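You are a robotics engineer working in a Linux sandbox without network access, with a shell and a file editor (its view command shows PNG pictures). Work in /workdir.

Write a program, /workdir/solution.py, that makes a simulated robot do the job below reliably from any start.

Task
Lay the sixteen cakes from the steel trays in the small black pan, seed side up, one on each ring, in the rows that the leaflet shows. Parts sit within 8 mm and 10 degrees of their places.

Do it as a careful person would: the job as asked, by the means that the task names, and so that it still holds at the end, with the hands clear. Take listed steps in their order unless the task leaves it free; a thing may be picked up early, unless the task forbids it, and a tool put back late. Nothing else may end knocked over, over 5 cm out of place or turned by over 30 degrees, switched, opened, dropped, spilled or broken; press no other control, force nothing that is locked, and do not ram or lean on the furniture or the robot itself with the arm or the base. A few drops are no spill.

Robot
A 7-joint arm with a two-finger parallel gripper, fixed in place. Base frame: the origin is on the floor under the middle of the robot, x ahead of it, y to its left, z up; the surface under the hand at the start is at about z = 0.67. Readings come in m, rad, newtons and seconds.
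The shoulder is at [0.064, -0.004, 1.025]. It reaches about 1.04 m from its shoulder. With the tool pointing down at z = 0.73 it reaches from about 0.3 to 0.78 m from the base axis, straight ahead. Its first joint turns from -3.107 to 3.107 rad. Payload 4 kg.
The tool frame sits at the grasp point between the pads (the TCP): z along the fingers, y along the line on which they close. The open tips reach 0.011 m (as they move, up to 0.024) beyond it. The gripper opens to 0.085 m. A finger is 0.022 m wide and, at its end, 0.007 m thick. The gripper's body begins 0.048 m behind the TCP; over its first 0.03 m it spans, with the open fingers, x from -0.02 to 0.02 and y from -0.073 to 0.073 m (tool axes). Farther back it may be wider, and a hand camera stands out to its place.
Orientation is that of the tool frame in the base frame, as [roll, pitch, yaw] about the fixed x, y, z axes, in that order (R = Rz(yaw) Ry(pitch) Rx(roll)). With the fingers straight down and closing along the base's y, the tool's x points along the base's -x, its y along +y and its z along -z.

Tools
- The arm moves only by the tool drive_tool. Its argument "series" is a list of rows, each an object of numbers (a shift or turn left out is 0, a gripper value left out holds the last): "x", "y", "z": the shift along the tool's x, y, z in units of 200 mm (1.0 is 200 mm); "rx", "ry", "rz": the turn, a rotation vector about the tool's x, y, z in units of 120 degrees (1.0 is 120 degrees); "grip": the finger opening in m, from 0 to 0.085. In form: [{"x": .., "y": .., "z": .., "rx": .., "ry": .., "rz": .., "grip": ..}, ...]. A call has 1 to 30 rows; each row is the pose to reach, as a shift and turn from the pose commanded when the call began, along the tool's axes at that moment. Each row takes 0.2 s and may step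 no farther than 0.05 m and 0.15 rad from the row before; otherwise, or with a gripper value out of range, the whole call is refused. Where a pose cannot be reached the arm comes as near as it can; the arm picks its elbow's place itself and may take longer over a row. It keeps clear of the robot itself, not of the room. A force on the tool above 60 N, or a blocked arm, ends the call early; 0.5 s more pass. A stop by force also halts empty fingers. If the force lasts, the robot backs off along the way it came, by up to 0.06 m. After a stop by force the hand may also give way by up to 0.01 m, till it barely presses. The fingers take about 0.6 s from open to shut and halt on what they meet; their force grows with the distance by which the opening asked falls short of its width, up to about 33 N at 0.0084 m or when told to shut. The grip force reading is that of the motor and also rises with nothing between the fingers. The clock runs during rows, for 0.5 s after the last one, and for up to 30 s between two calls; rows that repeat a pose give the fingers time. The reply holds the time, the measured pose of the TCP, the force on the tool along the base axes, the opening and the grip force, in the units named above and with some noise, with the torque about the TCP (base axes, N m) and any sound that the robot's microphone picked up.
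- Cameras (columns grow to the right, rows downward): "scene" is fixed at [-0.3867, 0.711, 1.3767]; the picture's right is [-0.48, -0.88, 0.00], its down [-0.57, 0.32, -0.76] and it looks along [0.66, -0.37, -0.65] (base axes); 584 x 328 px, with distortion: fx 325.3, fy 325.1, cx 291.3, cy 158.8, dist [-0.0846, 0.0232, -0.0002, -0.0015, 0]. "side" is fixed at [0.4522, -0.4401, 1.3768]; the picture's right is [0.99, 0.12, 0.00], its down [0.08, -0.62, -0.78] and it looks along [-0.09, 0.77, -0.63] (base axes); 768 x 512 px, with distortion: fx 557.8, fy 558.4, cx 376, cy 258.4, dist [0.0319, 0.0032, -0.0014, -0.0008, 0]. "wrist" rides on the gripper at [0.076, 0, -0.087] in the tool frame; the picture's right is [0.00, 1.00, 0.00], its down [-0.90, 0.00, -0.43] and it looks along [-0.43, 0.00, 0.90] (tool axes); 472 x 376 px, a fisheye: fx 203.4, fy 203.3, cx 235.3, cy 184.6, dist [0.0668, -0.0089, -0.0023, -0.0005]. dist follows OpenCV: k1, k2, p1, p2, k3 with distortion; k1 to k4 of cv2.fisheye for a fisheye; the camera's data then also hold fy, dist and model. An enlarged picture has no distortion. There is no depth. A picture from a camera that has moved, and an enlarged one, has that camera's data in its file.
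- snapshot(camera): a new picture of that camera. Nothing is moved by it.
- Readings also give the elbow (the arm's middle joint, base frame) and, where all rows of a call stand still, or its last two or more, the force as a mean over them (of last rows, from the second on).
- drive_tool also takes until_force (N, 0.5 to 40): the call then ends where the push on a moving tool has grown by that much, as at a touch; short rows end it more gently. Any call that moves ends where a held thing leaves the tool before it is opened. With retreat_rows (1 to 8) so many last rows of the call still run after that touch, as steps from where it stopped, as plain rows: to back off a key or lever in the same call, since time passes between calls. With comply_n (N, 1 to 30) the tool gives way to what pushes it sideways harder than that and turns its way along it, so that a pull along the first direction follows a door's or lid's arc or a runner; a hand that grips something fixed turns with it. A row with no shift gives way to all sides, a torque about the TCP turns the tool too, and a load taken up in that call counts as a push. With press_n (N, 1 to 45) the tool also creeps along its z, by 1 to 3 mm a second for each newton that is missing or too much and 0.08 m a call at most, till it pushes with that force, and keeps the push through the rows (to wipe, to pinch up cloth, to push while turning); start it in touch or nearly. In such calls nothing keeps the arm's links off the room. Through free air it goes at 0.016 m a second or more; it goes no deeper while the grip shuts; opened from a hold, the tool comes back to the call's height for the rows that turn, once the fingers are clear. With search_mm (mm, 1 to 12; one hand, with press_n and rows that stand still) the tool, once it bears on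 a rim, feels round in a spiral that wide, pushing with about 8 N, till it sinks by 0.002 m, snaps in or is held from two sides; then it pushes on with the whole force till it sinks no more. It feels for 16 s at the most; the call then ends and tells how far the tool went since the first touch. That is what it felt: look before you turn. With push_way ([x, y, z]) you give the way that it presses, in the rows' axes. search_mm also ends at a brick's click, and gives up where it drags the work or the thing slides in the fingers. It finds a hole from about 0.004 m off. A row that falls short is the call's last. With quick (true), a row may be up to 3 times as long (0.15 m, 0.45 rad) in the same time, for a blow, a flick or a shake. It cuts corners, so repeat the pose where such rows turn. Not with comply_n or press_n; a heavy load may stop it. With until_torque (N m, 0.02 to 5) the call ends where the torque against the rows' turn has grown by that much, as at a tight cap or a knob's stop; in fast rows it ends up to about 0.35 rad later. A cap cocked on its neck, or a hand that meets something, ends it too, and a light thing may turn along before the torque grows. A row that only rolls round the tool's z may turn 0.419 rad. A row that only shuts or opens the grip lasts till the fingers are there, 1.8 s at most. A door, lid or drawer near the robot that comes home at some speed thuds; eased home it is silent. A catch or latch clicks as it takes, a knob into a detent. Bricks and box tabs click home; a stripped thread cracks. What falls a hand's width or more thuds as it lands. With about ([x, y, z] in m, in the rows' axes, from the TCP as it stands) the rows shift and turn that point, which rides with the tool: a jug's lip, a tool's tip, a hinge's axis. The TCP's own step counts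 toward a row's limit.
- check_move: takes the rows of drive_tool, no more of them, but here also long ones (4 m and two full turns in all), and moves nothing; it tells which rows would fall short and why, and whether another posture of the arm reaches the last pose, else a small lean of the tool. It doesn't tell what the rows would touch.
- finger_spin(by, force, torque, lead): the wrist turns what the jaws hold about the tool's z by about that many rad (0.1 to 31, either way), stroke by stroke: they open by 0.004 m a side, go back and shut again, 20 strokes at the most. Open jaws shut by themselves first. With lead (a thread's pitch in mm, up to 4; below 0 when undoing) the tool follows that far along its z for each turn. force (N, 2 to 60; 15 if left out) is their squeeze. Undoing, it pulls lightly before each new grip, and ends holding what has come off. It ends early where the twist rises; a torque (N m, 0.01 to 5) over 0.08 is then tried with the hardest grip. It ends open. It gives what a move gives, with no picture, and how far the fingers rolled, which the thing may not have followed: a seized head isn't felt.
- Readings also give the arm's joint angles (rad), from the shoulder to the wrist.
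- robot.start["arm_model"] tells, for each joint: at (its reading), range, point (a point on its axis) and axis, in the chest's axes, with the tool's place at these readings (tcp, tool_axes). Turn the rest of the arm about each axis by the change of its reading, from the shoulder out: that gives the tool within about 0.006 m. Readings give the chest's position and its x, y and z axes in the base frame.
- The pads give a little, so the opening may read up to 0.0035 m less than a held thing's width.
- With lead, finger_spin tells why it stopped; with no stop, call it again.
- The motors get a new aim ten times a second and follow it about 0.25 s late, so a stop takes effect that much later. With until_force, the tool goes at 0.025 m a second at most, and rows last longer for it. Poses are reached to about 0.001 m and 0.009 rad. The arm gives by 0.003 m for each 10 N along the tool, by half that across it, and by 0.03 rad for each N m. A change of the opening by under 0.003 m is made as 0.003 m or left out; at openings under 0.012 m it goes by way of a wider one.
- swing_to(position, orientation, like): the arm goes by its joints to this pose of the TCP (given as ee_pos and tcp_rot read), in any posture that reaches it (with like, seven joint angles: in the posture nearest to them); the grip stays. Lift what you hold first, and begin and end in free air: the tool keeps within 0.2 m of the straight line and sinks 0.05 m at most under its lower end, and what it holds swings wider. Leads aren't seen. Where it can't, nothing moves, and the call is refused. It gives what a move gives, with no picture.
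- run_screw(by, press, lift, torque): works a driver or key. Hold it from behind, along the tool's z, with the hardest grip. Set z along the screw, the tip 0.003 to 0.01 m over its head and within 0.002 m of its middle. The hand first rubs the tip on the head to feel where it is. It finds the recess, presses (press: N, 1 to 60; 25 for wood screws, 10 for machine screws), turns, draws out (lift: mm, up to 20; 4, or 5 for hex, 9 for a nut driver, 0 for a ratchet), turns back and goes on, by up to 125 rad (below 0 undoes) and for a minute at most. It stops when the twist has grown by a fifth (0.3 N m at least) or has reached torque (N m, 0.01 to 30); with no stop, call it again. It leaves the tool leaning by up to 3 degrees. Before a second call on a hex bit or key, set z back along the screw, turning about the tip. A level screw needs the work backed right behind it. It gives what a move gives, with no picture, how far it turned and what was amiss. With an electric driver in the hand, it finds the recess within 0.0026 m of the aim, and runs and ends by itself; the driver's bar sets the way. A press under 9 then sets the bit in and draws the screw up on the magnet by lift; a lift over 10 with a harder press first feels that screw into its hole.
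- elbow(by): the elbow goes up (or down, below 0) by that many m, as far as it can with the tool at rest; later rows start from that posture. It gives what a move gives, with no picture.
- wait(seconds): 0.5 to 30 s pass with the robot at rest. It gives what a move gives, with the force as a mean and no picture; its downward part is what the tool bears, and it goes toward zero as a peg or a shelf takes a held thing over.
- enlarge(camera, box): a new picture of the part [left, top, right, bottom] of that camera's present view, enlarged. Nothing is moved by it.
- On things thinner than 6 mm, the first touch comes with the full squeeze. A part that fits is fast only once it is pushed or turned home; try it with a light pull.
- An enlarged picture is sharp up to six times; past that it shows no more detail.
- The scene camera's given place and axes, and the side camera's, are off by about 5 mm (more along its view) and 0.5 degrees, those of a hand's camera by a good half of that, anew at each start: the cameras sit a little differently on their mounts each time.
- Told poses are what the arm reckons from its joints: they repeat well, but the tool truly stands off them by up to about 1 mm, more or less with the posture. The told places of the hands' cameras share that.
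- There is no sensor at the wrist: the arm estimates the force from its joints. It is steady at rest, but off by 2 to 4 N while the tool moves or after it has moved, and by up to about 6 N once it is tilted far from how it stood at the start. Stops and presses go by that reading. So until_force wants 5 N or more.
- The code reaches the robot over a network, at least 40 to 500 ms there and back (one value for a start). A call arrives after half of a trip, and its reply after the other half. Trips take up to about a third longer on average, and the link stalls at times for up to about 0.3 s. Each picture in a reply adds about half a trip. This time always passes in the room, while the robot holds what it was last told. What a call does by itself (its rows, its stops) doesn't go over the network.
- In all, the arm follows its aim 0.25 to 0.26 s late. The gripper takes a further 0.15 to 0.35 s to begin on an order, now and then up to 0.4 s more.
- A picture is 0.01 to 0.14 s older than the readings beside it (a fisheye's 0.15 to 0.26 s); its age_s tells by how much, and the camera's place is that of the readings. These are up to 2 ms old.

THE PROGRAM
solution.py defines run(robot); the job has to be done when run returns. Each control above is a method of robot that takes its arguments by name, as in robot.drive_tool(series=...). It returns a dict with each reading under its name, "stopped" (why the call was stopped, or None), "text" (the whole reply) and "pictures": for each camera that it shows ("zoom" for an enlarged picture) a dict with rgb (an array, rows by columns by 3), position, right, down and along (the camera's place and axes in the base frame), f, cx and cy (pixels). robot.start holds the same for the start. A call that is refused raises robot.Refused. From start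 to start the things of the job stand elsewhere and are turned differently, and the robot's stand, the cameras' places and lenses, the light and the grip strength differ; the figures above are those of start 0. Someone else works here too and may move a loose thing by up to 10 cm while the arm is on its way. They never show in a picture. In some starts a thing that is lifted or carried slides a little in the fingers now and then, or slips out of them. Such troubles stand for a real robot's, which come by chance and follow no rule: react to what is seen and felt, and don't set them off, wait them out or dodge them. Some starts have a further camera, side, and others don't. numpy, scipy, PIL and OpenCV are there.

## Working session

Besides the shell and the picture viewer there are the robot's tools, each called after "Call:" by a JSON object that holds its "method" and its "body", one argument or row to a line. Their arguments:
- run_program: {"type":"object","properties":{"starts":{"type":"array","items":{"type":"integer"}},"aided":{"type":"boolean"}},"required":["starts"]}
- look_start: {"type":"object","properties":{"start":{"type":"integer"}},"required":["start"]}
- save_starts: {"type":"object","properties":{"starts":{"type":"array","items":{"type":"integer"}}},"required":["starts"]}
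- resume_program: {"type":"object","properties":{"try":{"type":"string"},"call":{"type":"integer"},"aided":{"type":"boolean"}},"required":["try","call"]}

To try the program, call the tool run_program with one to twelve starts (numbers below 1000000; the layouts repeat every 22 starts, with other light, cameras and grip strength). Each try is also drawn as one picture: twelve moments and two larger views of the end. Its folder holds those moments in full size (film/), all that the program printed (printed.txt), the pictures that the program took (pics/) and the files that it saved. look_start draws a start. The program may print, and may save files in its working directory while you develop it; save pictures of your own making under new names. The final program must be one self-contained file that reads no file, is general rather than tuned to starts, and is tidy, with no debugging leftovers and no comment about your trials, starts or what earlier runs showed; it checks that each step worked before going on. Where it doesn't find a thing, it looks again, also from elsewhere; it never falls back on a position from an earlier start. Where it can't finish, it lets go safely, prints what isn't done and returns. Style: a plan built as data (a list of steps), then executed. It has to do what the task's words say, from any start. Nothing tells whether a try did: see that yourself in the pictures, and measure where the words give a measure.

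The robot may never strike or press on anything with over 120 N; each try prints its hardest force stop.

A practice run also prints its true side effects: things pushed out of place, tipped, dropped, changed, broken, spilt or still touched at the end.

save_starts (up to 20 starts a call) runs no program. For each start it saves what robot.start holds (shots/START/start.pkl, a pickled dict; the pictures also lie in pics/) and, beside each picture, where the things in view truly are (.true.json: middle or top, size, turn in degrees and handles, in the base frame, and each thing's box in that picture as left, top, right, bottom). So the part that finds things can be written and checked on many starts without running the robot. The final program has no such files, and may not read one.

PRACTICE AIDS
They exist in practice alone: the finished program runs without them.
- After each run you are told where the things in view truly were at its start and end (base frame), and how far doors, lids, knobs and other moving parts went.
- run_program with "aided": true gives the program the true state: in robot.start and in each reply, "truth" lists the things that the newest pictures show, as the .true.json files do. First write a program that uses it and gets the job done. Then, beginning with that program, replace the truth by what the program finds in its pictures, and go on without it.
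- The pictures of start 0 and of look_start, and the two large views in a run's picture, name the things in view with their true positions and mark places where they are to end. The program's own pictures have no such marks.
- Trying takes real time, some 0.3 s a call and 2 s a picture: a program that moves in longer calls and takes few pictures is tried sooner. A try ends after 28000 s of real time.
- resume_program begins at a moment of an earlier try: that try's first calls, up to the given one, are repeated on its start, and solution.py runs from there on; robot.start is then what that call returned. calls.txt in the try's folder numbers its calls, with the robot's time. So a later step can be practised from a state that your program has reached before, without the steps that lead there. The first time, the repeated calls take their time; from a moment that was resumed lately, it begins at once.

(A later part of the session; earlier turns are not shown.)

```bash
cd /workdir && cat src/a_head.py src/b_view.py src/c_cake.py
```

```text
"""Lay sixteen sesame cakes on the rings of the black pan, seed side up, as the leaflet shows.

The hand camera finds the pan, the trays, the leaflet and the cakes. From what is seen a plan is
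built as a list of steps and then executed. Each step checks its own result; when one fails, the
robot looks round and plans again. Lengths are in m, angles in rad, places in the base frame.
"""
import copy
from collections import namedtuple
from contextlib import suppress
from dataclasses import dataclass, field, replace
from functools import lru_cache
from itertools import combinations, product

import cv2
import numpy as np
from scipy import ndimage
from scipy.optimize import least_squares
from scipy.spatial.transform import Rotation

UP = np.array([0.0, 0.0, 1.0])
DEG = np.pi / 180

# The things of the job.
COUNTER_Z = 0.670
FLOOR_Z = COUNTER_Z + 0.0035                # inside the pan and the trays
PAPER_Z = FLOOR_Z + 0.0005
CAKE_RADIUS, CAKE_HALF, CAKE_ROUNDING = 0.0265, 0.0095, 0.0075
RING_RADIUS = 0.0292
RING_GRID = np.array([((1.5 - row) * 0.066, (1.5 - column) * 0.084)
                      for row in range(4) for column in range(4)])      # far row first
CAKES = len(RING_GRID)
PAPER_HALF = np.array([0.136, 0.176])
Wall = namedtuple("Wall", "floor_half flare width top")
PAN_WALL = Wall(np.array([0.139, 0.179]), 0.010, 0.020, COUNTER_Z + 0.033)
TRAY_WALL = Wall(np.array([0.148, 0.0925]), 0.004, 0.011, COUNTER_Z + 0.018)
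LEAFLET_HALF_WIDTH, LEAFLET_LENGTH, LEAFLET_LEAN = 0.21, 0.297, 30 * DEG
PICTURE_SCALE, PICTURE_MIDDLE = 0.655, (0.1445, 0.06)       # of the pan as the leaflet shows it

# The arm, and its finger openings. A cake is held with 1 to 3 N, well under what dents it.
SHOULDER = np.array([0.06, 0.0, 1.025])
UPPER_ARM, FOREARM, HAND_LENGTH = 0.4208, 0.3143, 0.3095
PAD_HALF = 0.011
CAMERA_PLACE = np.array([0.076, 0.0, -0.087])
CAMERA_SIGHT = np.array([-0.225, 0.0, 0.974])       # the middle of what the fingers leave in view
GRIP_WIDE, GRIP_OPEN, GRIP_NARROW = 0.085, 0.066, 0.059
GRIP_HOLDS = (0.0495, 0.0491, 0.0499, 0.0493, 0.0497)

MOST_ROUNDS, MOST_FRUITLESS_ROUNDS = 40, 6


class Trouble(Exception):
    """A step did not work; the text tells what was seen or felt."""


class LostTouch(Trouble):
    """A move was stopped because the fingers no longer felt their load."""


class NoWay(Exception):
    """A step can't be begun as things lie; nothing has moved."""


# ---------------------------------------------------------------- geometry

def unit(v):
    return v / np.maximum(np.linalg.norm(v, axis=-1, keepdims=True), 1e-9)


def dot(a, b):
    return np.sum(a * b, -1, keepdims=True)


def apart(a, b):
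    return np.linalg.norm(a - b, axis=-1)


def angle_between(a, b):
    return np.arccos(np.clip(np.sum(a * b, -1), -1, 1))


def wrap(angle):
    return (angle + np.pi) % (2 * np.pi) - np.pi


def level(heading):
    """The horizontal unit vector(s) at a heading."""
    return np.stack([np.cos(heading), np.sin(heading), np.zeros_like(heading, float)], -1)


def turn(rotvec):
    return Rotation.from_rotvec(rotvec).as_matrix()


def lean(axis):
    """The rotation vector that takes the vertical to this axis by the shortest way."""
    return unit(np.cross(UP, axis)) * angle_between(UP, axis)[..., None]


def tool_rotation(heading, tilt=0.0):
    """Fingers down, camera toward the heading; a positive tilt points the fingers that way."""
    return turn(heading * UP) @ turn([0, -tilt, 0]) @ np.diag([1.0, -1.0, -1.0])


def at_height(xy, z):
    xy = np.asarray(xy)[..., :2]
    return np.concatenate([xy, np.full(xy.shape[:-1] + (1,), z)], -1)


def tip_reach(opening):
    """How far the fingertips stand beyond the TCP; they swing on their links."""
    return np.sqrt(0.05715 ** 2 - (opening / 2 - 0.005) ** 2) - 0.0318


def hand_parts(opening):
    """The hand as convex parts, each an array of corners in the tool frame."""
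    def part(*slices):
        return np.array([(x, y, z) for xs, ys, z in slices for x in xs for y in ys])

    tip, half = tip_reach(opening), opening / 2
    pad, link, body = (-PAD_HALF, PAD_HALF), (-0.014, 0.014), (-0.02, 0.02)
    finger = [
        part((pad, (half, half + 0.007), tip), (pad, (half, half + 0.014), tip - 0.038)),
        part((link, (half, half + 0.018), tip - 0.038), (link, (half, half + 0.032), tip - 0.05),
             (body, (0.03, half + 0.032), -0.08)),
        part((body, (half, half + 0.016), tip - 0.04), (body, (0.003, 0.025), -0.078))]
    return finger + [corners * (1, -1, 1) for corners in finger] + [
        part((body, (-0.04, 0.04), -0.06), ((-0.038, 0.038), (-0.04, 0.04), -0.095)),
        part(((-0.038, 0.038), (-0.04, 0.04), -0.095), ((-0.045, 0.045), (-0.045, 0.045), -0.3)),
        part(((-0.054, -0.03), (-0.016, 0.016), -0.08), ((-0.054, -0.03), (-0.016, 0.016), -0.12)),
        part(((0.088,), (-0.014, 0.014), -0.081), ((0.064,), (-0.014, 0.014), -0.092),
             ((0.075, 0.099), (-0.014, 0.014), -0.104)),
        part(((0.04, 0.081), (-0.047, 0.047), -0.135), ((0.04, 0.075), (-0.047, 0.047), -0.165))]


def wire_points(corners, count):
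    """Points along all the lines between the corners."""
    share = np.linspace(0, 1, count)[:, None]
    return np.concatenate([a + (b - a) * share for a, b in combinations(corners, 2)])


@dataclass
class Frame:
    """Where the pan, a tray or the leaflet stands. Its x axis, at yaw, points away from us."""
    centre: np.ndarray
    yaw: float

    def to_world(self, xy, z=FLOOR_Z):
        return at_height(np.asarray(xy) @ turn(self.yaw * UP)[:2, :2].T + self.centre, z)

    def to_local(self, points):
        return (points[..., :2] - self.centre) @ turn(self.yaw * UP)[:2, :2]


def cake_extent(cosine):
    """How far a cake reaches from its middle in a direction with this cosine to its axis."""
    return ((CAKE_RADIUS - CAKE_ROUNDING) * np.sqrt(np.maximum(1 - cosine ** 2, 0))
            + (CAKE_HALF - CAKE_ROUNDING) * np.abs(cosine) + CAKE_ROUNDING)


@dataclass(eq=False)
class Cake:
    """face is what the side toward the axis shows: red, black, golden, plain, or None if unseen."""
    centre: np.ndarray
    axis: np.ndarray
    face: str = None

    @property
    def flat(self):
        return self.axis[2] > 0.999 and self.centre[2] < FLOOR_Z + CAKE_HALF + 0.004

    def distance(self, points):
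        """From its surface to the points; below zero inside."""
        along = np.abs((points - self.centre) @ self.axis)
        across = np.sqrt(np.maximum(apart(points, self.centre) ** 2 - along ** 2, 0))
        return np.hypot(np.maximum(across - CAKE_RADIUS + CAKE_ROUNDING, 0),
                        np.maximum(along - CAKE_HALF + CAKE_ROUNDING, 0)) - CAKE_ROUNDING


def leaflet_shape(places):
    """Places on the card (up from its lower edge, left of its middle) as x, y and height."""
    up, left = np.moveaxis(np.asarray(places), -1, 0)
    return np.stack([up * np.sin(LEAFLET_LEAN), left, COUNTER_Z + up * np.cos(LEAFLET_LEAN)], -1)


def stood_at(poses, points):
    """Points (x, y, height) of a thing, for each of its poses (x, y, yaw) on the counter."""
    x, y, yaw = np.asarray(poses).T[..., None]
    cos, sin = np.cos(yaw), np.sin(yaw)
    return np.stack(np.broadcast_arrays(x + cos * points[:, 0] - sin * points[:, 1],
                                        y + sin * points[:, 0] + cos * points[:, 1],
                                        points[:, 2]), -1)


# ---------------------------------------------------------------- pictures

class View:
    """A picture with its camera.

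    mount corrects the camera's told place and axes; cast is how yellow grey things look in it.
    """

    def __init__(self, picture, mount=np.zeros(6), cast=None):
        self.picture = picture
        self.told_axes = np.array([picture[k] for k in ("right", "down", "along")], float).T
        self.origin, self.axes = self.placed(mount)
        self.focal = np.array([picture["f"], picture.get("fy", picture["f"])], float)
        self.middle = np.array([picture["cx"], picture["cy"]], float) - 0.5
        self.model = picture.get("model")
        rgb = np.asarray(picture["rgb"], np.float32)
        red, green, blue = np.moveaxis(np.log(cv2.GaussianBlur(rgb, (0, 0), 0.6) + 6), 2, 0)
        self.light = (red + green + blue) / 3
        self.yellow = (red + green) / 2 - blue
        self.red = red - green
        self.valid = np.ones(rgb.shape[:2], np.float32)
        if self.model == "fisheye":
            rows, columns = np.indices(self.valid.shape)
            radius = np.hypot(columns - self.middle[0], rows - self.middle[1])
            self.valid[radius > 0.48 * rgb.shape[1]] = 0
        bright = self.light >= np.median(self.light)
        self.cast = float(np.median(self.yellow[bright])) if cast is None else cast
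        self.yellow = (self.yellow - self.cast) * np.clip((0.5 - self.red) / 0.2, 0, 1)  # not orange

    def placed(self, mount):
        origin = np.asarray(self.picture["position"], float) + self.told_axes @ mount[:3]
        return origin, self.told_axes @ turn(mount[3:])

    def project(self, points):
        x, y, z = np.moveaxis((points - self.origin) @ self.axes, -1, 0)
        if self.model == "fisheye":
            radius = np.maximum(np.hypot(x, y), 1e-9)
            angle = np.minimum(np.arctan2(radius, z), 1.5)
            scale = angle * np.polyval([*self.picture["dist"][::-1], 1], angle ** 2) / radius
            a, b = x * scale, y * scale
        else:
            a, b = x / np.maximum(z, 1e-3), y / np.maximum(z, 1e-3)
            if self.model is not None:
                k1, k2, p1, p2, k3 = self.picture["dist"]
                r2 = np.minimum(a * a + b * b, 2.0)
                gain = np.polyval([k3, k2, k1, 1], r2)
                a, b = (a * gain + 2 * p1 * a * b + p2 * (r2 + 2 * a * a),
                        b * gain + 2 * p2 * a * b + p1 * (r2 + 2 * b * b))
        return np.stack([a, b], -1) * self.focal + self.middle

    def sample(self, points, *layers):
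        """The layers' values where these points show, then whether they show at all."""
        pixels = np.clip(self.project(points), -9, 9999).astype(np.float32)
        grid = pixels.reshape(-1, pixels.shape[-2], 2)
        values = [np.concatenate([cv2.remap(layer, grid[k:k + 30000], None, cv2.INTER_LINEAR)
                                  for k in range(0, len(grid), 30000)]).reshape(pixels.shape[:-1])
                  for layer in (*layers, self.valid)]
        return (*values[:-1], values[-1] > 0.99)

    def hide(self, points, margin):
        """Leave out the part of the picture that a convex thing covers."""
        hull = cv2.convexHull(np.clip(self.project(points), -5000, 5000).round().astype(np.int32))
        cv2.fillConvexPoly(self.valid, hull, 0)
        cv2.polylines(self.valid, [hull], True, 0, 2 * margin + 1)

    def hide_hand(self, position, rotation, opening):
        for corners in hand_parts(opening)[:7]:
            self.hide(position + wire_points(corners, 5) @ rotation.T, round(self.focal[0] / 70))

    def without(self, cakes):
        """A copy in which these cakes are left out."""
        view = copy.copy(self)
        view.valid = self.valid.copy()
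        for cake in cakes:
            if unit(cake.centre - self.origin) @ self.axes[:, 2] > 0.3:
                view.hide(outline(self, cake.centre[None], cake.axis[None])[0][0], 1)
        return view

    def share_seen(self, centre, axis=UP):
        """How much of the outline of a cake there would show."""
        return self.sample(outline(self, centre[None], axis[None])[0])[0].mean()

    def footprint(self):
        """The middle of what the picture shows of the counter, and about how far that reaches."""
        half = np.array(self.valid.shape[::-1]) / 2
        ray = self.axes @ np.append((half - self.middle) / self.focal, 1)
        middle = self.origin + ray * (FLOOR_Z - self.origin[2]) / ray[2]
        return middle, min(half[0] * self.pixel_size(middle), 0.32)

    def pixel_size(self, point):
        return np.linalg.norm(point - self.origin) / self.focal[0]


def plane_grid(centre, reach, step, z):
    """Level points round a centre, indexed [along x, along y]."""
    span = np.arange(-reach, reach + step / 2, step)
    return at_height(np.stack(np.meshgrid(span, span, indexing="ij"), -1) + centre[:2], z)


def band_mean(values, seen, inner, outer, step):
    """Round each grid point: the mean of what is seen between two radii, and the share seen."""
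    span = np.arange(-np.ceil(outer / step), np.ceil(outer / step) + 1) * step
    radius = np.hypot(*np.meshgrid(span, span))
    kernel = np.clip(np.minimum(radius - inner, outer - radius) / step + 0.5, 0, 1)
    kernel = (kernel / kernel.sum()).astype(np.float32)
    total, share = (cv2.filter2D(layer.astype(np.float32), -1, kernel,
                                 borderType=cv2.BORDER_CONSTANT) for layer in (values * seen, seen))
    return total / np.maximum(share, 0.3), share


def disc(size):
    return cv2.getStructuringElement(cv2.MORPH_ELLIPSE, (size, size))


def ring_map(view, grid, step):
    """How much each grid point looks like the middle of a printed ring (0 to 1)."""
    light, seen = view.sample(grid, view.light)
    line = np.minimum(cv2.morphologyEx(light, cv2.MORPH_BLACKHAT, disc(5)) / 0.12, 1)
    seen = cv2.erode(seen.astype(np.uint8), disc(5))
    on_ring = band_mean(line, seen, RING_RADIUS - 0.002, RING_RADIUS + 0.002, step)[0]
    within = band_mean(line, seen, -1, RING_RADIUS - 0.006, step)[0]
    return np.clip(2 * (on_ring - 1.5 * within), 0, 1)


def cake_map(view, grid, step):
    """How much each grid point looks like the middle of a yellow, cake-sized blob (0 to 1)."""
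    yellow, seen = view.sample(grid, view.yellow)
    yellow = np.clip(yellow, 0.08, 0.33)
    within, share = band_mean(yellow, seen, -1, CAKE_RADIUS - 0.002, step)
    around = band_mean(yellow, seen, CAKE_RADIUS + 0.002, CAKE_RADIUS + 0.012, step)[0]
    return np.clip((within - np.maximum(around, 0.08)) / 0.2, 0, 1) * (share > 0.5)


def search(score, spread, tries, rounds=6):
    """Maximise score(parameter rows, scale) by ever finer random steps from zero."""
    random = np.random.default_rng(0)
    best = np.zeros((1, len(spread)))
    for scale in np.geomspace(1, 0.04, rounds):
        steps = random.normal(size=(tries, len(spread))) * spread * scale
        trials = np.vstack([best, best[np.arange(tries) % len(best)] + steps])
        scores = score(trials, scale)
        best = trials[np.argsort(-scores)[:max(1, tries // 25)]]
    return best[0], scores.max()


# ---------------------------------------------------------------- seeing the cakes

def outline(view, centres, axes):
    """Points on the outlines that cakes in these poses show, and the outward directions there."""
    centres, axes = centres[:, None], axes[:, None]
    distance = np.linalg.norm(centres - view.origin, axis=-1, keepdims=True)
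    sight = (centres - view.origin) / distance
    across = unit(np.cross(axes + 1e-5, sight))
    angle = (np.arange(40)[:, None] + 0.5) * np.pi / 20
    flatness = 0.25 + 0.75 * np.abs(dot(axes, sight))
    outward = sideways = unit(np.cos(angle) * flatness * across
                              + np.sin(angle) * np.cross(sight, across))
    for _ in range(2):
        sine = np.minimum(cake_extent(dot(outward, axes)) / distance, 0.9)
        outward = sideways * np.sqrt(1 - sine ** 2) - sight * sine
    cosine = dot(outward, axes)
    points = (centres + (CAKE_RADIUS - CAKE_ROUNDING) * unit(outward - cosine * axes)
              + (CAKE_HALF - CAKE_ROUNDING) * np.clip(cosine / 0.1, -1, 1) * axes
              + CAKE_ROUNDING * outward)
    return points, outward


def outline_match(views, centres, axes, slack=0.0):
    """How well the pictures bear out cakes in these poses (0 to 1), edges within slack counting."""
    total, weight = 0.0, 0.0
    for view in views:
        points, outward = outline(view, centres, axes)
        offset = outward * max(slack, 0.001, 1.1 * view.pixel_size(centres.mean(0)))
        (inner, outer, deep), light, seen = view.sample(
            np.stack([points - offset, points + offset, points - offset - 0.0035 * outward]),
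            view.yellow, view.light)
        edge = np.tanh((inner - outer) / 0.25 + np.abs(light[0] - light[1]) / 0.6)
        seen = seen.all(0)
        total = total + (edge * np.clip(np.minimum(inner, deep) / 0.15, 0, 1) * seen).mean(1)
        weight = weight + seen.mean(1)
    return (total + 0.03) / (weight + 0.15)


def rough_match(views, centres, axes):
    """The outline match for any number of poses that may be a few millimetres off."""
    return np.concatenate([outline_match(views, centres[k:k + 4000], axes[k:k + 4000], 0.003)
                           for k in range(0, len(centres), 4000)] + [[]])


def fit_pose(views, pose_of, spread, tries=100, reluctance=0.0):
    """The best of the cake poses pose_of(parameters): its centre, its axis and its match."""
    def score(trials, scale):
        slack = min(0.004, 0.6 * spread[0] * scale)
        return (outline_match(views, *pose_of(trials), slack)
                - reluctance * np.linalg.norm(trials / spread, axis=1))

    best, match = search(score, np.array(spread), tries)
    centres, axes = pose_of(best[None])
    return centres[0], axes[0], match


def fit_resting(views, near, axis=UP, spread=0.005):
    """Fit a cake that keeps its height and its slant, but may have slid or swivelled."""
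    def pose_of(p):
        return near + at_height(p, 0), Rotation.from_rotvec(p[:, 2:] * UP).apply(axis)

    return fit_pose(views, pose_of, [spread, spread, 0.08], tries=200)


def fit_free(views, near, axis, freedom=1.0):
    """Fit a cake in any pose near this one."""
    sideways = turn(lean(axis))[:, :2].T

    def pose_of(p):
        centres, axes = near + p[:, :3], unit(axis + p[:, 3:] @ sideways)
        centres[:, 2] = np.maximum(centres[:, 2], COUNTER_Z + cake_extent(axes[:, 2]))
        return centres, axes

    return fit_pose(views, pose_of, freedom * np.array([0.004, 0.004, 0.004, 0.2, 0.2]), 300)


def fit_held(view, cake, rotation, opening):
    """Fit a cake that may have slid or pivoted between the fingers, which squeeze it narrower."""
    def pose_of(p):
        return (cake.centre + p[:, :2] @ rotation[:, [0, 2]].T,
                Rotation.from_rotvec(p[:, 2:] * rotation[:, 1]).apply(cake.axis))

    squeezed = copy.copy(view)
    squeezed.axes = view.axes * (opening / (2 * CAKE_RADIUS), 1, 1)
    centre, axis, match = fit_pose([squeezed], pose_of, [0.004, 0.004, 0.15], 400, reluctance=0.04)
    return Cake(centre, axis), match


def likely_places(view, centre, reach, axis=UP):
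    """Where the view shows something like the outline of a cake that rests with this axis."""
    grid = plane_grid(centre, reach, 0.004, FLOOR_Z + cake_extent(axis[2]))
    yellow, seen = view.sample(grid, view.yellow)
    tried = seen & (ndimage.maximum_filter(ndimage.median_filter(yellow, 3), 11) > 0.1)
    match = np.zeros(tried.shape)
    match[tried] = rough_match([view], grid[tried], np.tile(axis, (tried.sum(), 1)))
    return grid[(match > 0.27) & (match == ndimage.maximum_filter(match, 11))]


def resting_cakes(views, axes):
    """Cakes that may rest with one of these axes, and their matches; the best first, none twice."""
    fits = []
    for overview, axis in product(views, axes):
        for place in likely_places(overview, *overview.footprint(), axis):
            view = min(views, key=lambda v: v.pixel_size(place) + (v.share_seen(place, axis) < 0.8))
            fits.append(fit_resting([view], place, axis))
    cakes = {}
    for centre, axis, match in sorted(fits, key=lambda fit: -fit[2]):
        if match > 0.2 and all(apart(centre, cake.centre) > 0.025 for cake in cakes):
            cakes[Cake(centre, axis)] = match
    return cakes


def possible_poses(views, place):
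    """Coarse cake poses of every slant round a place, where the views all show cake."""
    grid = np.concatenate([plane_grid(place, 0.044, 0.004, z).reshape(-1, 3)
                           for z in np.arange(COUNTER_Z + CAKE_HALF, COUNTER_Z + 0.048, 0.0035)])
    for view in views:
        smooth = cv2.GaussianBlur(np.minimum(np.maximum(view.yellow, view.red - 0.2), 0.3), (0, 0),
                                  0.004 / view.pixel_size(place))
        if len(grid):
            yellow, seen = view.sample(grid[None], smooth)
            grid = grid[(yellow[0] > 0.1) | ~seen[0]]
    slants = np.array([UP] + [np.cos(s * DEG) * UP + np.sin(s * DEG) * level(h * DEG)
                              for s in (22, 45, 68, 90)
                              for h in range(0, 180 if s == 90 else 360, 45 if s == 22 else 20)])
    centres, axes = np.repeat(grid, len(slants), 0), np.tile(slants, (len(grid), 1))
    lowest = centres[:, 2] - cake_extent(axes[:, 2])
    borne = lowest < np.where(axes[:, 2] > 0.9, PAN_WALL.top, FLOOR_Z + 0.004)
    return tuple(part[borne & (lowest > COUNTER_Z - 0.002)] for part in (centres, axes))


def cakes_near(views, place, known):
    """All further cakes that close views from several sides show round a place, however they lie."""
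    centres, axes = possible_poses(views, place)
    found = []
    while True:
        free = ~overlaps(centres, axes, known + found)
        centres, axes = centres[free], axes[free]
        rest = [view.without(known + found) for view in views]
        match = rough_match(rest, centres, axes)
        order = np.argsort(-match - 0.1 * (axes[:, 2] > 0.99))[:np.sum(match > 0.22)]
        best_of_each_slant = order[np.sort(np.unique(axes[order], axis=0, return_index=True)[1])]
        fits = [settled(rest, centres[k], axes[k]) for k in best_of_each_slant[:10]]
        fits = [(cake, best) for cake, best in fits if best > (0.48 if cake.flat else 0.54)
                and not overlaps(cake.centre[None], cake.axis[None], known + found)[0]]
        if not fits:
            return found
        found.append(max(fits, key=lambda fit: fit[1])[0])


def overlaps(centres, axes, cakes):
    """Whether cakes in these poses would reach deep into any of the given cakes."""
    result = np.zeros(len(centres), bool)
    for cake in cakes:
        near = np.flatnonzero(apart(centres, cake.centre) < 2 * CAKE_RADIUS)
        toward = cake.centre - centres[near]
        toward = unit(toward - dot(toward, axes[near]) * axes[near])
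        for radius in (0, 0.01, CAKE_RADIUS - CAKE_ROUNDING):
            result[near] |= cake.distance(centres[near] + radius * toward) < 0.002
    return result


def settled(views, centre, axis):
    """The cake fitted from this pose, and its match. Plain resting poses are the likelier ones."""
    for freedom in (1.0, 0.6):
        centre, axis, match = fit_free(views, centre, axis, freedom)
    fits = [(Cake(centre, axis * (1 if axis[2] >= 0 else -1)), match - 0.04)]
    other = (UP, 3 * CAKE_HALF) if abs(axis[2]) > 0.7 else (unit(at_height(axis, 0)), CAKE_RADIUS)
    for rest, height in ((UP, CAKE_HALF), other):
        place, way, match = fit_resting(views, at_height(centre, FLOOR_Z + height), rest, 0.004)
        fits.append((Cake(place, way), match))
    return max(fits, key=lambda fit: fit[1])


def face_marks(view, centre, axis):
    """Measures of the face on the side of this axis, or None where it doesn't show well."""
    pixel = view.pixel_size(centre)
    if pixel > 0.0009 or unit(view.origin - centre) @ axis < 0.45:
        return None
    face = plane_grid(np.zeros(2), 0.02, 0.00025, CAKE_HALF)
    *layers, seen = view.sample(centre + face @ turn(lean(axis)).T,
                                view.light, view.yellow, view.red)
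    middle = np.linalg.norm(face[..., :2], axis=-1) < 0.016
    if seen[middle].mean() < 0.98:
        return None
    light, yellow, red = (cv2.GaussianBlur(layer, (0, 0), 2) for layer in layers)
    shade, tint = ((layer - cv2.GaussianBlur(layer, (0, 0), 7))[middle] for layer in (light, yellow))
    stamp = np.mean(red[middle] > np.percentile(red[middle], 25) + 0.3)
    return stamp, np.median(np.abs(shade)), np.median(np.abs(tint))


def read_face(view, centre, axis):
    """What a face shows: a red stamp, dark speckles, orange speckles or none."""
    marks = face_marks(view, centre, axis)
    if marks is None:
        return None
    stamp, shade, tint = marks
    if stamp > 0.1:
        return "red"
    if shade > 0.025 and shade > 2.6 * tint:
        return "black"
    return "golden" if tint > 0.011 else "plain"


def read_best_face(views, cake):
    """What the cake's face shows in the view that has it most squarely and sharply."""
    def sharpness(view):
        return unit(view.origin - cake.centre) @ cake.axis / view.pixel_size(cake.centre)

    faces = (read_face(view, cake.centre, cake.axis)
             for view in sorted(views, key=sharpness, reverse=True))
    return next(filter(None, faces), None)
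```

```bash
cd /workdir && cat src/d_dish.py src/e_plan.py
```

```text
# ---------------------------------------------------------------- seeing pan, trays and leaflet

def seek_pan(views, centre, reach):
    """Where sixteen rings or cakes best form the pan's grid, and how well (0 to 1)."""
    step, pad = 0.0025, 70
    grid = plane_grid(centre, reach + 0.2, step, PAPER_Z)
    likeness = np.max([np.maximum(ring_map(view, grid, step),
                                  0.6 * cake_map(view, grid + CAKE_HALF * UP, step))
                       for view in views], 0).astype(np.float32)
    size, padded = len(grid), np.pad(cv2.GaussianBlur(likeness, (0, 0), 0.7), pad)
    best = (0.0, Frame(centre[:2], 0.0))
    for yaw in np.arange(0, 180, 1.5) * DEG:
        shifts = np.round(Frame(0, yaw).to_world(RING_GRID)[:, :2] / step).astype(int) + pad
        score = sum(padded[i:i + size, j:j + size] for i, j in shifts) / len(shifts)
        if score.max() > best[0]:
            middle = grid[np.unravel_index(score.argmax(), score.shape)]
            away = level(yaw) @ middle > 0
            best = (score.max(), Frame(middle[:2], yaw if away else yaw - np.pi))
    return best[1], best[0]


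def ring_marks(view, pan, reach):
    """Points on the printed lines, sought this far from where the pan puts them, and their rings."""
    spokes = level(np.arange(0, 360, 10) * DEG)
    step = 0.0004
    radii = RING_RADIUS + np.arange(-reach - 0.003, reach + 0.0031, step)
    points = pan.to_world(RING_GRID, PAPER_Z)[:, None, None] + spokes[:, None] * radii[:, None]
    light, seen = view.sample(points, view.light)
    light = ndimage.gaussian_filter1d(light, 1.0, axis=2)
    depth = np.minimum(light[..., :-14], light[..., 14:]) - light[..., 7:-7]
    ring, spoke = np.nonzero(seen.all(2) & (depth.max(2) > 0.08))
    k = depth.argmax(2)[ring, spoke] + 7
    k += np.argmin([light[ring, spoke, k + j] for j in range(-2, 3)], 0) - 2
    before, lowest, after = (light[ring, spoke, k + j] for j in (-1, 0, 1))
    shift = np.clip((before - after) / np.maximum(2 * (before + after - 2 * lowest), 1e-6), -1, 1)
    return points[ring, spoke, k] + spokes[spoke] * (shift * step)[:, None], ring


def paper_marks(view, pan, reach):
    """For each side of the paper that shows: the axis across it, and points on its edge."""
    sides = []
    for axis, sign in product((0, 1), (1, -1)):
        if sign * pan.to_local(view.origin)[axis] > PAPER_HALF[axis] + 0.05:
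            continue
        across = sign * (PAPER_HALF[axis] + np.arange(-reach, reach, 0.0002))
        along = np.linspace(-0.9, 0.9, 60) * PAPER_HALF[1 - axis]
        local = np.stack(np.meshgrid(across, along)[::1 - 2 * axis], -1)
        points = pan.to_world(local, PAPER_Z)
        light, seen = view.sample(points, view.light)
        slope = ndimage.gaussian_filter1d(np.exp(light), 4, axis=1, order=1)
        rows = np.flatnonzero(seen.all(1) & (unit(view.origin - points[:, 0])[:, 2] > 0.55))
        if len(rows) >= 6:
            sides.append((axis, points[rows, slope.argmin(1)[rows]]))
    return sides


def fit_pan(views, pan):
    """The pan's pose, refined on its rings and the paper's edges; None if they aren't there."""
    for reach in (0.006, 0.004):
        rings = [ring_marks(view, pan, reach - 0.002) for view in views]
        sides = [side for view in views for side in paper_marks(view, pan, reach)]

        def misses(x):
            frame = Frame(x[:2], x[2])
            return ([apart(frame.to_local(points), RING_GRID[k]) - RING_RADIUS
                     for points, k in rings],
                    [np.abs(frame.to_local(points)[:, axis]) - PAPER_HALF[axis]
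                     for axis, points in sides])

        start = np.append(pan.centre, pan.yaw)
        x = least_squares(lambda x: np.concatenate(sum(misses(x), [(x - start) * (1, 1, 0.2)])),
                          start, loss="cauchy", f_scale=reach / 5).x
        pan = Frame(x[:2], x[2])
    on_rings, on_sides = (np.abs(np.concatenate(part + [[]])) < 0.002 for part in misses(x))
    enough = on_rings.sum() + on_sides.sum() >= 40
    return pan if enough and on_sides.sum() >= 0.75 * len(on_sides) else None


def fit_mount(views, pan):
    """How the hand camera truly sits on its mount, from the rings seen from several sides."""
    def misses(x):
        rings = Frame(x[6:8], x[8]).to_world(RING_GRID, PAPER_Z + x[9])
        for view, (points, ring) in zip(views, marks):
            origin, axes = view.placed(x[:6])
            rays = (points - view.origin) @ view.axes @ axes.T
            points = origin + rays * (PAPER_Z + x[9] - origin[2]) / rays[:, 2:]
            yield apart(points, rings[ring]) - RING_RADIUS

    def weighted(x, slack):
        return np.concatenate([200 * slack * np.arctan(miss / slack) for miss in misses(x)]
                              + [x[:3] / 0.003, x[3:6] / (0.3 * DEG), x[9:] / 0.0005])

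    x = np.concatenate([np.zeros(6), pan.centre, [pan.yaw, 0]])
    marks = [ring_marks(view, seek_pan([view], pan.centre, 0.02)[0], 0.005) for view in views]
    for slack in (0.01, 0.001):
        x = least_squares(weighted, x, x_scale=0.001, args=[slack]).x
        for view in views:
            view.origin, view.axes = view.placed(x[:6])
        marks = [ring_marks(view, Frame(x[6:8], x[8]), 0.003) for view in views]
    return x[:6] if all(np.sum(np.abs(miss) < 0.001) > 200 for miss in misses(x)) else None


def rectangle(half):
    """Points along the sides of a rectangle: the two across x, then the two across y."""
    along = np.linspace(-0.85, 0.85, 14)
    return np.array([np.roll([(sign, t) for t in along], axis, 1) * half
                     for axis, sign in product((0, 1), (1, -1))])


def seek_tray(view, pan, side):
    """The tray on the pan's left (side 1) or right (-1) by the lines of its rim, or None."""
    step, reach = 0.002, 0.36
    middle = np.array([0.03, side * 0.37])
    local = plane_grid(middle, reach, step, 0)[..., :2]
    grid = pan.to_world(local, TRAY_WALL.top - 0.004)
    light, seen = view.sample(grid, view.light)
    seen &= (np.abs(local) > PAN_WALL.floor_half + PAN_WALL.width).any(-1)
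    seen = cv2.erode(seen.astype(np.uint8), disc(5))
    lines = [ndimage.gaussian_filter(seen * np.tanh(np.abs(
        ndimage.gaussian_filter(light, np.roll((0.5, 1.5), axis), np.roll((1, 0), axis))) / 0.06), 1.5)
        for axis in (0, 1)]

    def score(poses):
        total = 0
        for k, rim in enumerate(rectangle(TRAY_WALL.floor_half + TRAY_WALL.width / 2)):
            cells = (stood_at(poses, at_height(rim, 0))[..., :2] + reach) / step
            total += np.sqrt(ndimage.map_coordinates(lines[k // 2], cells.T, order=1).mean(0)) / 4
        return total

    span = np.arange(-0.14, 0.141, 0.007)
    poses = np.array(list(product(span, span, np.arange(-27, 28, 3) * DEG)))
    rough = poses[score(poses).argmax()]
    change, best = search(lambda p, _: score(rough + p), np.array([0.004, 0.004, 0.03]), 100)
    x, y, yaw = rough + change
    return Frame(pan.to_world(middle + (x, y))[:2], pan.yaw + yaw) if best > 0.66 else None


def fit_tray(views, tray):
    """The tray's pose, refined: its wall shows as a band of sharp lines between smooth surfaces."""
    rim = TRAY_WALL.top - 0.001
    sharp = [(0, FLOOR_Z), (0.002, (FLOOR_Z + rim) / 2), (0.004, rim), (0.0065, rim), (0.009, rim)]
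    smooth = [(-0.007, FLOOR_Z), (-0.004, FLOOR_Z), (0.013, rim), (0.016, rim)]
    lines = [at_height(rectangle(TRAY_WALL.floor_half + out), z) for out, z in sharp + smooth]
    points = np.reshape(lines, (-1, 3))
    weights = np.repeat([1] * len(sharp) + [-1] * len(smooth), len(points) // len(lines))
    edges = [np.tanh(ndimage.gaussian_gradient_magnitude(view.light, 1) / 0.04) for view in views]
    start = np.append(tray.centre, tray.yaw)

    def score(changes, _):
        edge, seen = np.moveaxis([view.sample(stood_at(start + changes, points), layer)
                                  for view, layer in zip(views, edges)], 1, 0)
        return ((edge - 0.5) * seen).sum(0) / np.maximum(seen.sum(0), 1) @ weights

    x, y, yaw = start + search(score, np.array([0.005, 0.005, 0.015]), 800)[0]
    return Frame(np.array([x, y]), yaw)


def read_rows(view, pan):
    """Where the leaflet stands and the kind of cake in each row of its picture, or None."""
    discs = PICTURE_MIDDLE + PICTURE_SCALE * RING_GRID
    circle = level(np.arange(8) * np.pi / 4)[:, :2]
    gaps = np.array(list(product((-0.02, 0, 0.02), (-0.0275, 0.0275))))

    def look(poses, offsets, layer):
        points = stood_at(poses, leaflet_shape(discs[:, None] + offsets).reshape(-1, 3))
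        return view.sample(points, layer)[0].reshape(len(poses), len(discs), -1).mean(2)

    yellow = np.clip(view.yellow, 0, 0.35)

    def score(poses):
        return (look(poses, 0.0165 * circle, yellow) - look(poses, gaps, yellow)).mean(1)

    places = np.array(list(product(np.arange(0.16, 0.4, 0.008), np.arange(-0.18, 0.18, 0.009))))
    tried = [np.c_[pan.to_world(places)[:, :2], np.full(len(places), pan.yaw + yaw * DEG)]
             for yaw in range(-24, 25, 4)]
    rough = np.concatenate(tried)[np.concatenate([score(poses) for poses in tried]).argmax()]
    change, best = search(lambda p, _: score(rough + p), np.array([0.005, 0.005, 0.04]), 150)
    pose = (rough + change)[None]
    redder, lighter = ((look(pose, 0.005 * circle, layer) - look(pose, 0.0165 * circle, layer))[0]
                       for layer in (view.red, view.light))
    kinds = np.select([redder > 0.2, lighter < -0.3], ["red", "black"], "golden").reshape(4, 4)
    if best < 0.1 or (kinds != kinds[:, :1]).any():
        return None
    return Frame(pose[0, :2], pose[0, 2]), kinds[:, 0].tolist()


# ---------------------------------------------------------------- where the hand can go

Pose = namedtuple("Pose", "position rotation")
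Grip = namedtuple("Grip", "tilt shift")     # of the fingers, against the cake's axis and middle
SLANTED_GRIPS = [Grip(tilt * DEG, 0) for tilt in (-35, 48, 52)]
GRIPS = ([Grip(tilt * DEG, 0) for tilt in (0, 10, -10, 20, -20, 35)]
         + [Grip(0, 0.007), Grip(0, -0.007)] + SLANTED_GRIPS)
PINCHES = [Grip(tilt * DEG, side * shift) for shift in (0.007, 0.013, 0.016, 0.019)
           for tilt in (0, 20) for side in (1, -1)]


class Hold(namedtuple("Hold", "cost centre axis rotation offset opening")):
    """The hand on a cake. offset is the cake's middle in the tool frame."""

    @property
    def pose(self):
        return Pose(self.centre - self.rotation @ self.offset, self.rotation)


def azimuth(points):
    return np.arctan2(points[..., 1] - SHOULDER[1], points[..., 0] - SHOULDER[0])


def posture(positions, rotations):
    """For each tool pose: the joint angles with the elbow up, and the leeway left to the arm."""
    fingers = rotations[:, :, 2]
    wrist = positions - HAND_LENGTH * fingers
    span, swing, reach = apart(wrist, SHOULDER), azimuth(wrist), unit(wrist - SHOULDER)
    bend = np.arccos(np.clip((span ** 2 - UPPER_ARM ** 2 - FOREARM ** 2)
                             / (2 * UPPER_ARM * FOREARM), -1, 1))
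    rise = np.arctan2(FOREARM * np.sin(bend), UPPER_ARM + FOREARM * np.cos(bend))
    droop = np.arccos(reach[:, 2]) - rise
    forearm = Rotation.from_euler("ZY", np.c_[swing, droop + bend])
    hand = forearm.inv() * Rotation.from_matrix(rotations * (-1, -1, 1))
    roll, pitch, spin = hand.as_euler("ZYZ").T
    least_pitch = angle_between(reach, fingers) - (bend - rise)     # a straight wrist winds up
    leeway = np.min([10 * (0.724 - span), 5 * (span - 0.29), least_pitch - 0.2, 1.95 - pitch,
                     2.95 - np.abs(spin), 2.95 - np.abs(swing)], 0)
    return np.c_[swing, droop, 0 * swing, bend, -roll, pitch, -spin], leeway


def strain(positions, rotations):
    """How awkward each tool pose is for the arm; infinite where it is out of reach."""
    joints, leeway = posture(positions, rotations)
    return np.where(leeway < 0, np.inf,
                    2 * np.maximum(1 - leeway / 0.4, 0) ** 2 + 0.15 * joints[:, 6] ** 2)


@lru_cache(maxsize=None)
def hand_points(opening):
    """Points all over the hand, and where its pads pass as they close on a cake."""
    parts = hand_parts(opening) + hand_parts(2 * CAKE_RADIUS + 0.002)[0:6:3]
    points = np.concatenate([wire_points(part, 4 + int(np.ptp(part[:, 2]) / 0.012))
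                             for part in parts])
    cells = np.round(points / np.where(points[:, 2:] > -0.01, 0.002, 0.012))
    return points[np.unique(cells, axis=0, return_index=True)[1]]


@dataclass
class Kitchen:
    """What is known of the counter. A cake in the hand isn't among the cakes."""
    pan: Frame = None
    leaflet: Frame = None
    rows: list = None
    trays: dict = field(default_factory=dict)
    cakes: list = field(default_factory=list)

    @property
    def rings(self):
        """Where the cakes' middles are to end."""
        return self.pan.to_world(RING_GRID, FLOOR_Z + CAKE_HALF)

    @property
    def ceiling(self):
        """The height at which the hand passes over all rims and cakes."""
        tops = [cake.centre[2] + cake_extent(cake.axis[2]) for cake in self.cakes]
        return max(tops + [PAN_WALL.top]) + 0.018

    def without(self, cake):
        return replace(self, cakes=[other for other in self.cakes if other is not cake])

    def in_place(self, cake):
        misses = apart(self.rings, cake.centre)
        return cake.flat and misses.min() < 0.0045 and cake.face == self.rows[misses.argmin() // 4]

    def in_pan(self, cake):
        return (np.abs(self.pan.to_local(cake.centre)) < PAN_WALL.floor_half).all()

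    def distance(self, points):
        """From the points to the nearest cake or wall of a dish."""
        gaps = [cake.distance(points) for cake in self.cakes]
        for dish, wall in [(self.pan, PAN_WALL), *product(self.trays.values(), [TRAY_WALL])]:
            corner = np.maximum(np.abs(dish.to_local(points)) - wall.floor_half + 0.012, 0)
            out = np.linalg.norm(corner, axis=-1) - 0.012 + np.minimum(
                (np.abs(dish.to_local(points)) - wall.floor_half + 0.012).max(-1), 0)
            inner = wall.flare * np.minimum((points[..., 2] - FLOOR_Z) / (wall.top - FLOOR_Z), 1)
            gaps.append(np.max([inner - out, out - wall.width, points[..., 2] - wall.top], 0))
        return np.min(gaps, 0)

    def leaflet_distance(self, points):
        """From the points to the card and its stand."""
        if self.leaflet is None:
            return np.ones(points.shape[:-1])
        x, y = np.moveaxis(self.leaflet.to_local(points), -1, 0)
        z = points[..., 2] - COUNTER_Z
        cos, sin = np.cos(LEAFLET_LEAN), np.sin(LEAFLET_LEAN)
        return np.max([z * sin - x * cos, np.abs(y) - LEAFLET_HALF_WIDTH,
                       z - LEAFLET_LENGTH * cos], 0)

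    def beyond_dishes(self, points):
        """How far the points reach into the low space beside the dishes, where other things stand."""
        outs = [(np.abs(dish.to_local(points)) - wall.floor_half).max(-1) - wall.width
                for dish, wall in [(self.pan, PAN_WALL), *product(self.trays.values(), [TRAY_WALL])]]
        return np.minimum(np.min(outs, 0) - 0.02, COUNTER_Z + 0.125 - points[..., 2])

    def crowding(self, positions, rotations, opening):
        """How hemmed in the hand is in each pose; infinite where it would touch something."""
        hand = hand_points(opening)
        points = positions[:, None] + hand @ rotations.transpose(0, 2, 1)
        tips, height = hand[:, 2] > -0.02, points[..., 2] - FLOOR_Z
        gap = np.minimum(self.leaflet_distance(points) - 0.012,
                         np.where(tips, np.sign(height), height - 0.008))
        low = points[..., 2] < self.ceiling
        gap[low] = np.minimum(gap[low], self.distance(points[low]))
        gap = np.min(gap - 0.003 * ~tips, 1)
        return np.where(gap < 0.0005, np.inf, 6 * np.maximum(1 - gap / 0.011, 0) ** 2
                        + 60 * np.maximum(self.beyond_dishes(points).max(1), 0))

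    def free_spots(self, height):
        """Places on the trays with room for a cake."""
        local = list(product(np.linspace(-0.102, 0.102, 7), (-0.04, 0, 0.04)))
        spots = np.concatenate([tray.to_world(local, FLOOR_Z + CAKE_HALF)
                                for tray in self.trays.values()])
        return at_height(spots[self.distance(spots) > CAKE_RADIUS + 0.005], FLOOR_Z + height)

    def lift_needed(self, positions, rotations, opening, load):
        """How far each pose has to rise to clear everything; load is a cake in the tool frame."""
        upward = rotations[:, 2]
        lowest = (hand_points(opening) @ upward.T).min(0)
        if load:
            lowest = np.minimum(lowest, upward @ load.centre - cake_extent(upward @ load.axis))
        return np.maximum(self.ceiling - positions[:, 2] - lowest, 0)

    def above(self, pose, opening, load=None):
        lift = self.lift_needed(pose.position[None], pose.rotation[None], opening, load)
        return Pose(pose.position + lift * UP, pose.rotation)


def grip_offset(grip):
    """The cake's middle in the tool frame: on the pads, with the tips just clear of the floor."""
    sin, cos = abs(np.sin(grip.tilt)) + 1e-9, np.cos(grip.tilt)
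    under = CAKE_HALF - 0.002
    depth = max(0.0053, (under - PAD_HALF * sin) / cos)
    aside = np.sign(grip.tilt) * ((under - depth * cos) / sin - PAD_HALF)
    return np.array([grip.shift + aside, 0, tip_reach(0.052) - depth])


def holds(kitchen, centres, axes, grip):
    """For each of these cake poses, the best way for the hand to have this grip on it."""
    offset = grip_offset(grip)
    upright = np.array([tool_rotation(heading * DEG, grip.tilt) for heading in range(0, 360, 10)])
    first = np.where(axes[:, 2] > 0.999, kitchen.pan.yaw, np.arctan2(axes[:, 1], axes[:, 0]))
    rotations = (turn(lean(axes)) @ turn(first[:, None] * UP))[:, None] @ upright
    positions = centres[:, None] - rotations @ offset
    skew = np.abs(rotations[..., 2, 1])
    costs = np.where((skew < 0.1 + 0.45 * axes[:, 2:]) & (rotations[..., 2, 2] < -0.5),
                     4 * skew, np.inf)
    if np.isfinite(costs).any():
        costs[np.isfinite(costs)] += strain(positions[np.isfinite(costs)],
                                            rotations[np.isfinite(costs)])
    result = []
    for k, cost in enumerate(costs):
        options = [Hold(np.inf, centres[k], axes[k], None, offset, None)]
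        ways = np.flatnonzero(np.isfinite(cost))
        for opening, extra in ((GRIP_OPEN, 0), (GRIP_NARROW, 2.5)):
            if len(ways) and cost.min() + extra < options[-1].cost:
                total = cost[ways] + extra + kitchen.crowding(positions[k, ways],
                                                              rotations[k, ways], opening)
                options.append(Hold(total.min(), centres[k], axes[k],
                                    rotations[k, ways[total.argmin()]], offset, opening))
        result.append(min(options, key=lambda hold: hold.cost))
    return result


def plan_move(kitchen, centre, axis, goals, grips):
    """The holds at both ends for bringing a cake's axis to the best of the goals, or None.

    goals are three arrays: centres, axes and costs.
    """
    least, move = np.inf, None
    for grip in grips:
        pick = holds(kitchen, centre[None], axis[None], grip)[0]
        cost = pick.cost + 2 * abs(grip.tilt) + 500 * abs(grip.shift)
        hopeful = cost + goals[2] < least
        if hopeful.any():
            centres, axes, extras = (part[hopeful] for part in goals)
            for place, extra in zip(holds(kitchen, centres, axes, grip), extras):
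                if cost + place.cost + extra < least:
                    least, move = cost + place.cost + extra, (pick, place)
    return move


def plan_slide(kitchen, cake):
    """A hold on a hemmed-in cake's free side, and the shift that gives it more room; or None."""
    shifts = 0.025 * level(np.arange(0, 360, 15) * DEG)
    gains = kitchen.distance(cake.centre + shifts) - max(kitchen.distance(cake.centre), CAKE_RADIUS)
    shift = shifts[gains.argmax()]
    least, slide = np.inf, None
    for grip in PINCHES if gains.max() > 0.005 else []:
        hold = holds(kitchen, cake.centre[None], cake.axis[None], grip)[0]
        cost = hold.cost + 2 * abs(grip.tilt) + 250 * abs(grip.shift)
        if cost < least and np.isfinite(kitchen.crowding(
                hold.pose.position[None] + shift, hold.rotation[None], GRIP_NARROW)[0]):
            least, slide = cost, (hold, shift)
    return slide


def ring_goals(kitchen, ring):
    centres = kitchen.rings[ring:ring + 1]
    return centres, UP[None], np.where(kitchen.distance(centres) > CAKE_RADIUS + 0.001, 0, np.inf)


def flat_goals(kitchen, near):
    centres = kitchen.free_spots(CAKE_HALF)
    return centres, np.tile(UP, (len(centres), 1)), 4 * apart(centres, near)


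def edge_goals(kitchen, near):
    """Ways to stand a cake on a tray so that it can be taken again and laid on its other face."""
    spots, ways = kitchen.free_spots(CAKE_RADIUS), level(np.arange(0, 360, 20) * DEG)
    centres, axes = np.repeat(spots, len(ways), 0), np.tile(ways, (len(spots), 1))
    again = [[hold.cost for hold in holds(kitchen, centres, -axes, grip)] for grip in SLANTED_GRIPS]
    return centres, axes, np.min(again, 0) + 6 * apart(centres, near)


def viewpoint(kitchen, target, distance, heading, tilt):
    """A pose from which the camera sees the target, as near to this heading and tilt as may be."""
    options = np.array(list(product(np.arange(-180, 180, 15), np.arange(-30, 51, 5)))) * DEG
    rotations = np.array([tool_rotation(heading + swivel, slant) for swivel, slant in options])
    positions = target - rotations @ (CAMERA_PLACE + distance * CAMERA_SIGHT)
    askew = angle_between(rotations @ CAMERA_SIGHT, tool_rotation(heading, tilt) @ CAMERA_SIGHT)
    cost = (8 * askew + 1.5 * np.abs(options[:, 0]) + strain(positions, rotations)
            + kitchen.crowding(positions, rotations, GRIP_WIDE))
    if not np.isfinite(cost.min()):
        raise Trouble("the camera can't get to where it should look")
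    return kitchen.above(Pose(positions[cost.argmin()], rotations[cost.argmin()]), GRIP_WIDE)


def route(kitchen, start, end, opening, load):
    """Closely spaced poses over the rims and cakes, round the leaflet and within easy reach."""
    def attitude(pose):
        leaning = lean(-pose.rotation[:, 2])
        x, y, _ = turn(-leaning) @ pose.rotation[:, 0]
        heading = np.arctan2(y, x)
        return turn(-heading * UP) @ leaning, wrap(heading - azimuth(pose.position))

    (lean_0, swivel_0), (lean_1, swivel_1) = attitude(start), attitude(end)
    share = np.linspace(0, 1, 41)[:, None]
    early, late = 1 - (1 - share) ** 3, share ** 3
    best = (-0.15, None)
    for inward, (unleaning, leaning), swivelling in product(
            (0, 0.05, -0.05, 0.11, 0.18, -0.12),
            ((share, share), (early, late), (early, early), (late, late)), (share, early, late)):
        positions = start.position + share * (end.position - start.position)
        positions -= inward * np.sin(np.pi * share) * level(azimuth(positions))
        headings = azimuth(positions)[:, None] + swivel_0 + swivelling * (swivel_1 - swivel_0)
        leans = (1 - unleaning) * lean_0 + leaning * lean_1
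        rotations = turn(headings * UP) @ turn(leans) * (1, -1, -1)
        positions[:, 2] += kitchen.lift_needed(positions, rotations, opening, load)
        points = positions[:, None] + hand_points(opening) @ rotations.transpose(0, 2, 1)
        spare = [posture(positions, rotations)[1],
                 20 * (kitchen.leaflet_distance(points).min(1) - 0.025)]
        worst = min(np.min(values) - min(values[0], values[-1], 0) for values in spare)
        if worst > best[0]:
            best = (worst, list(map(Pose, positions, rotations)))
        if worst >= -0.01:
            break
    if best[1] is None:
        raise Trouble("no free way for the hand")
    return best[1]
```

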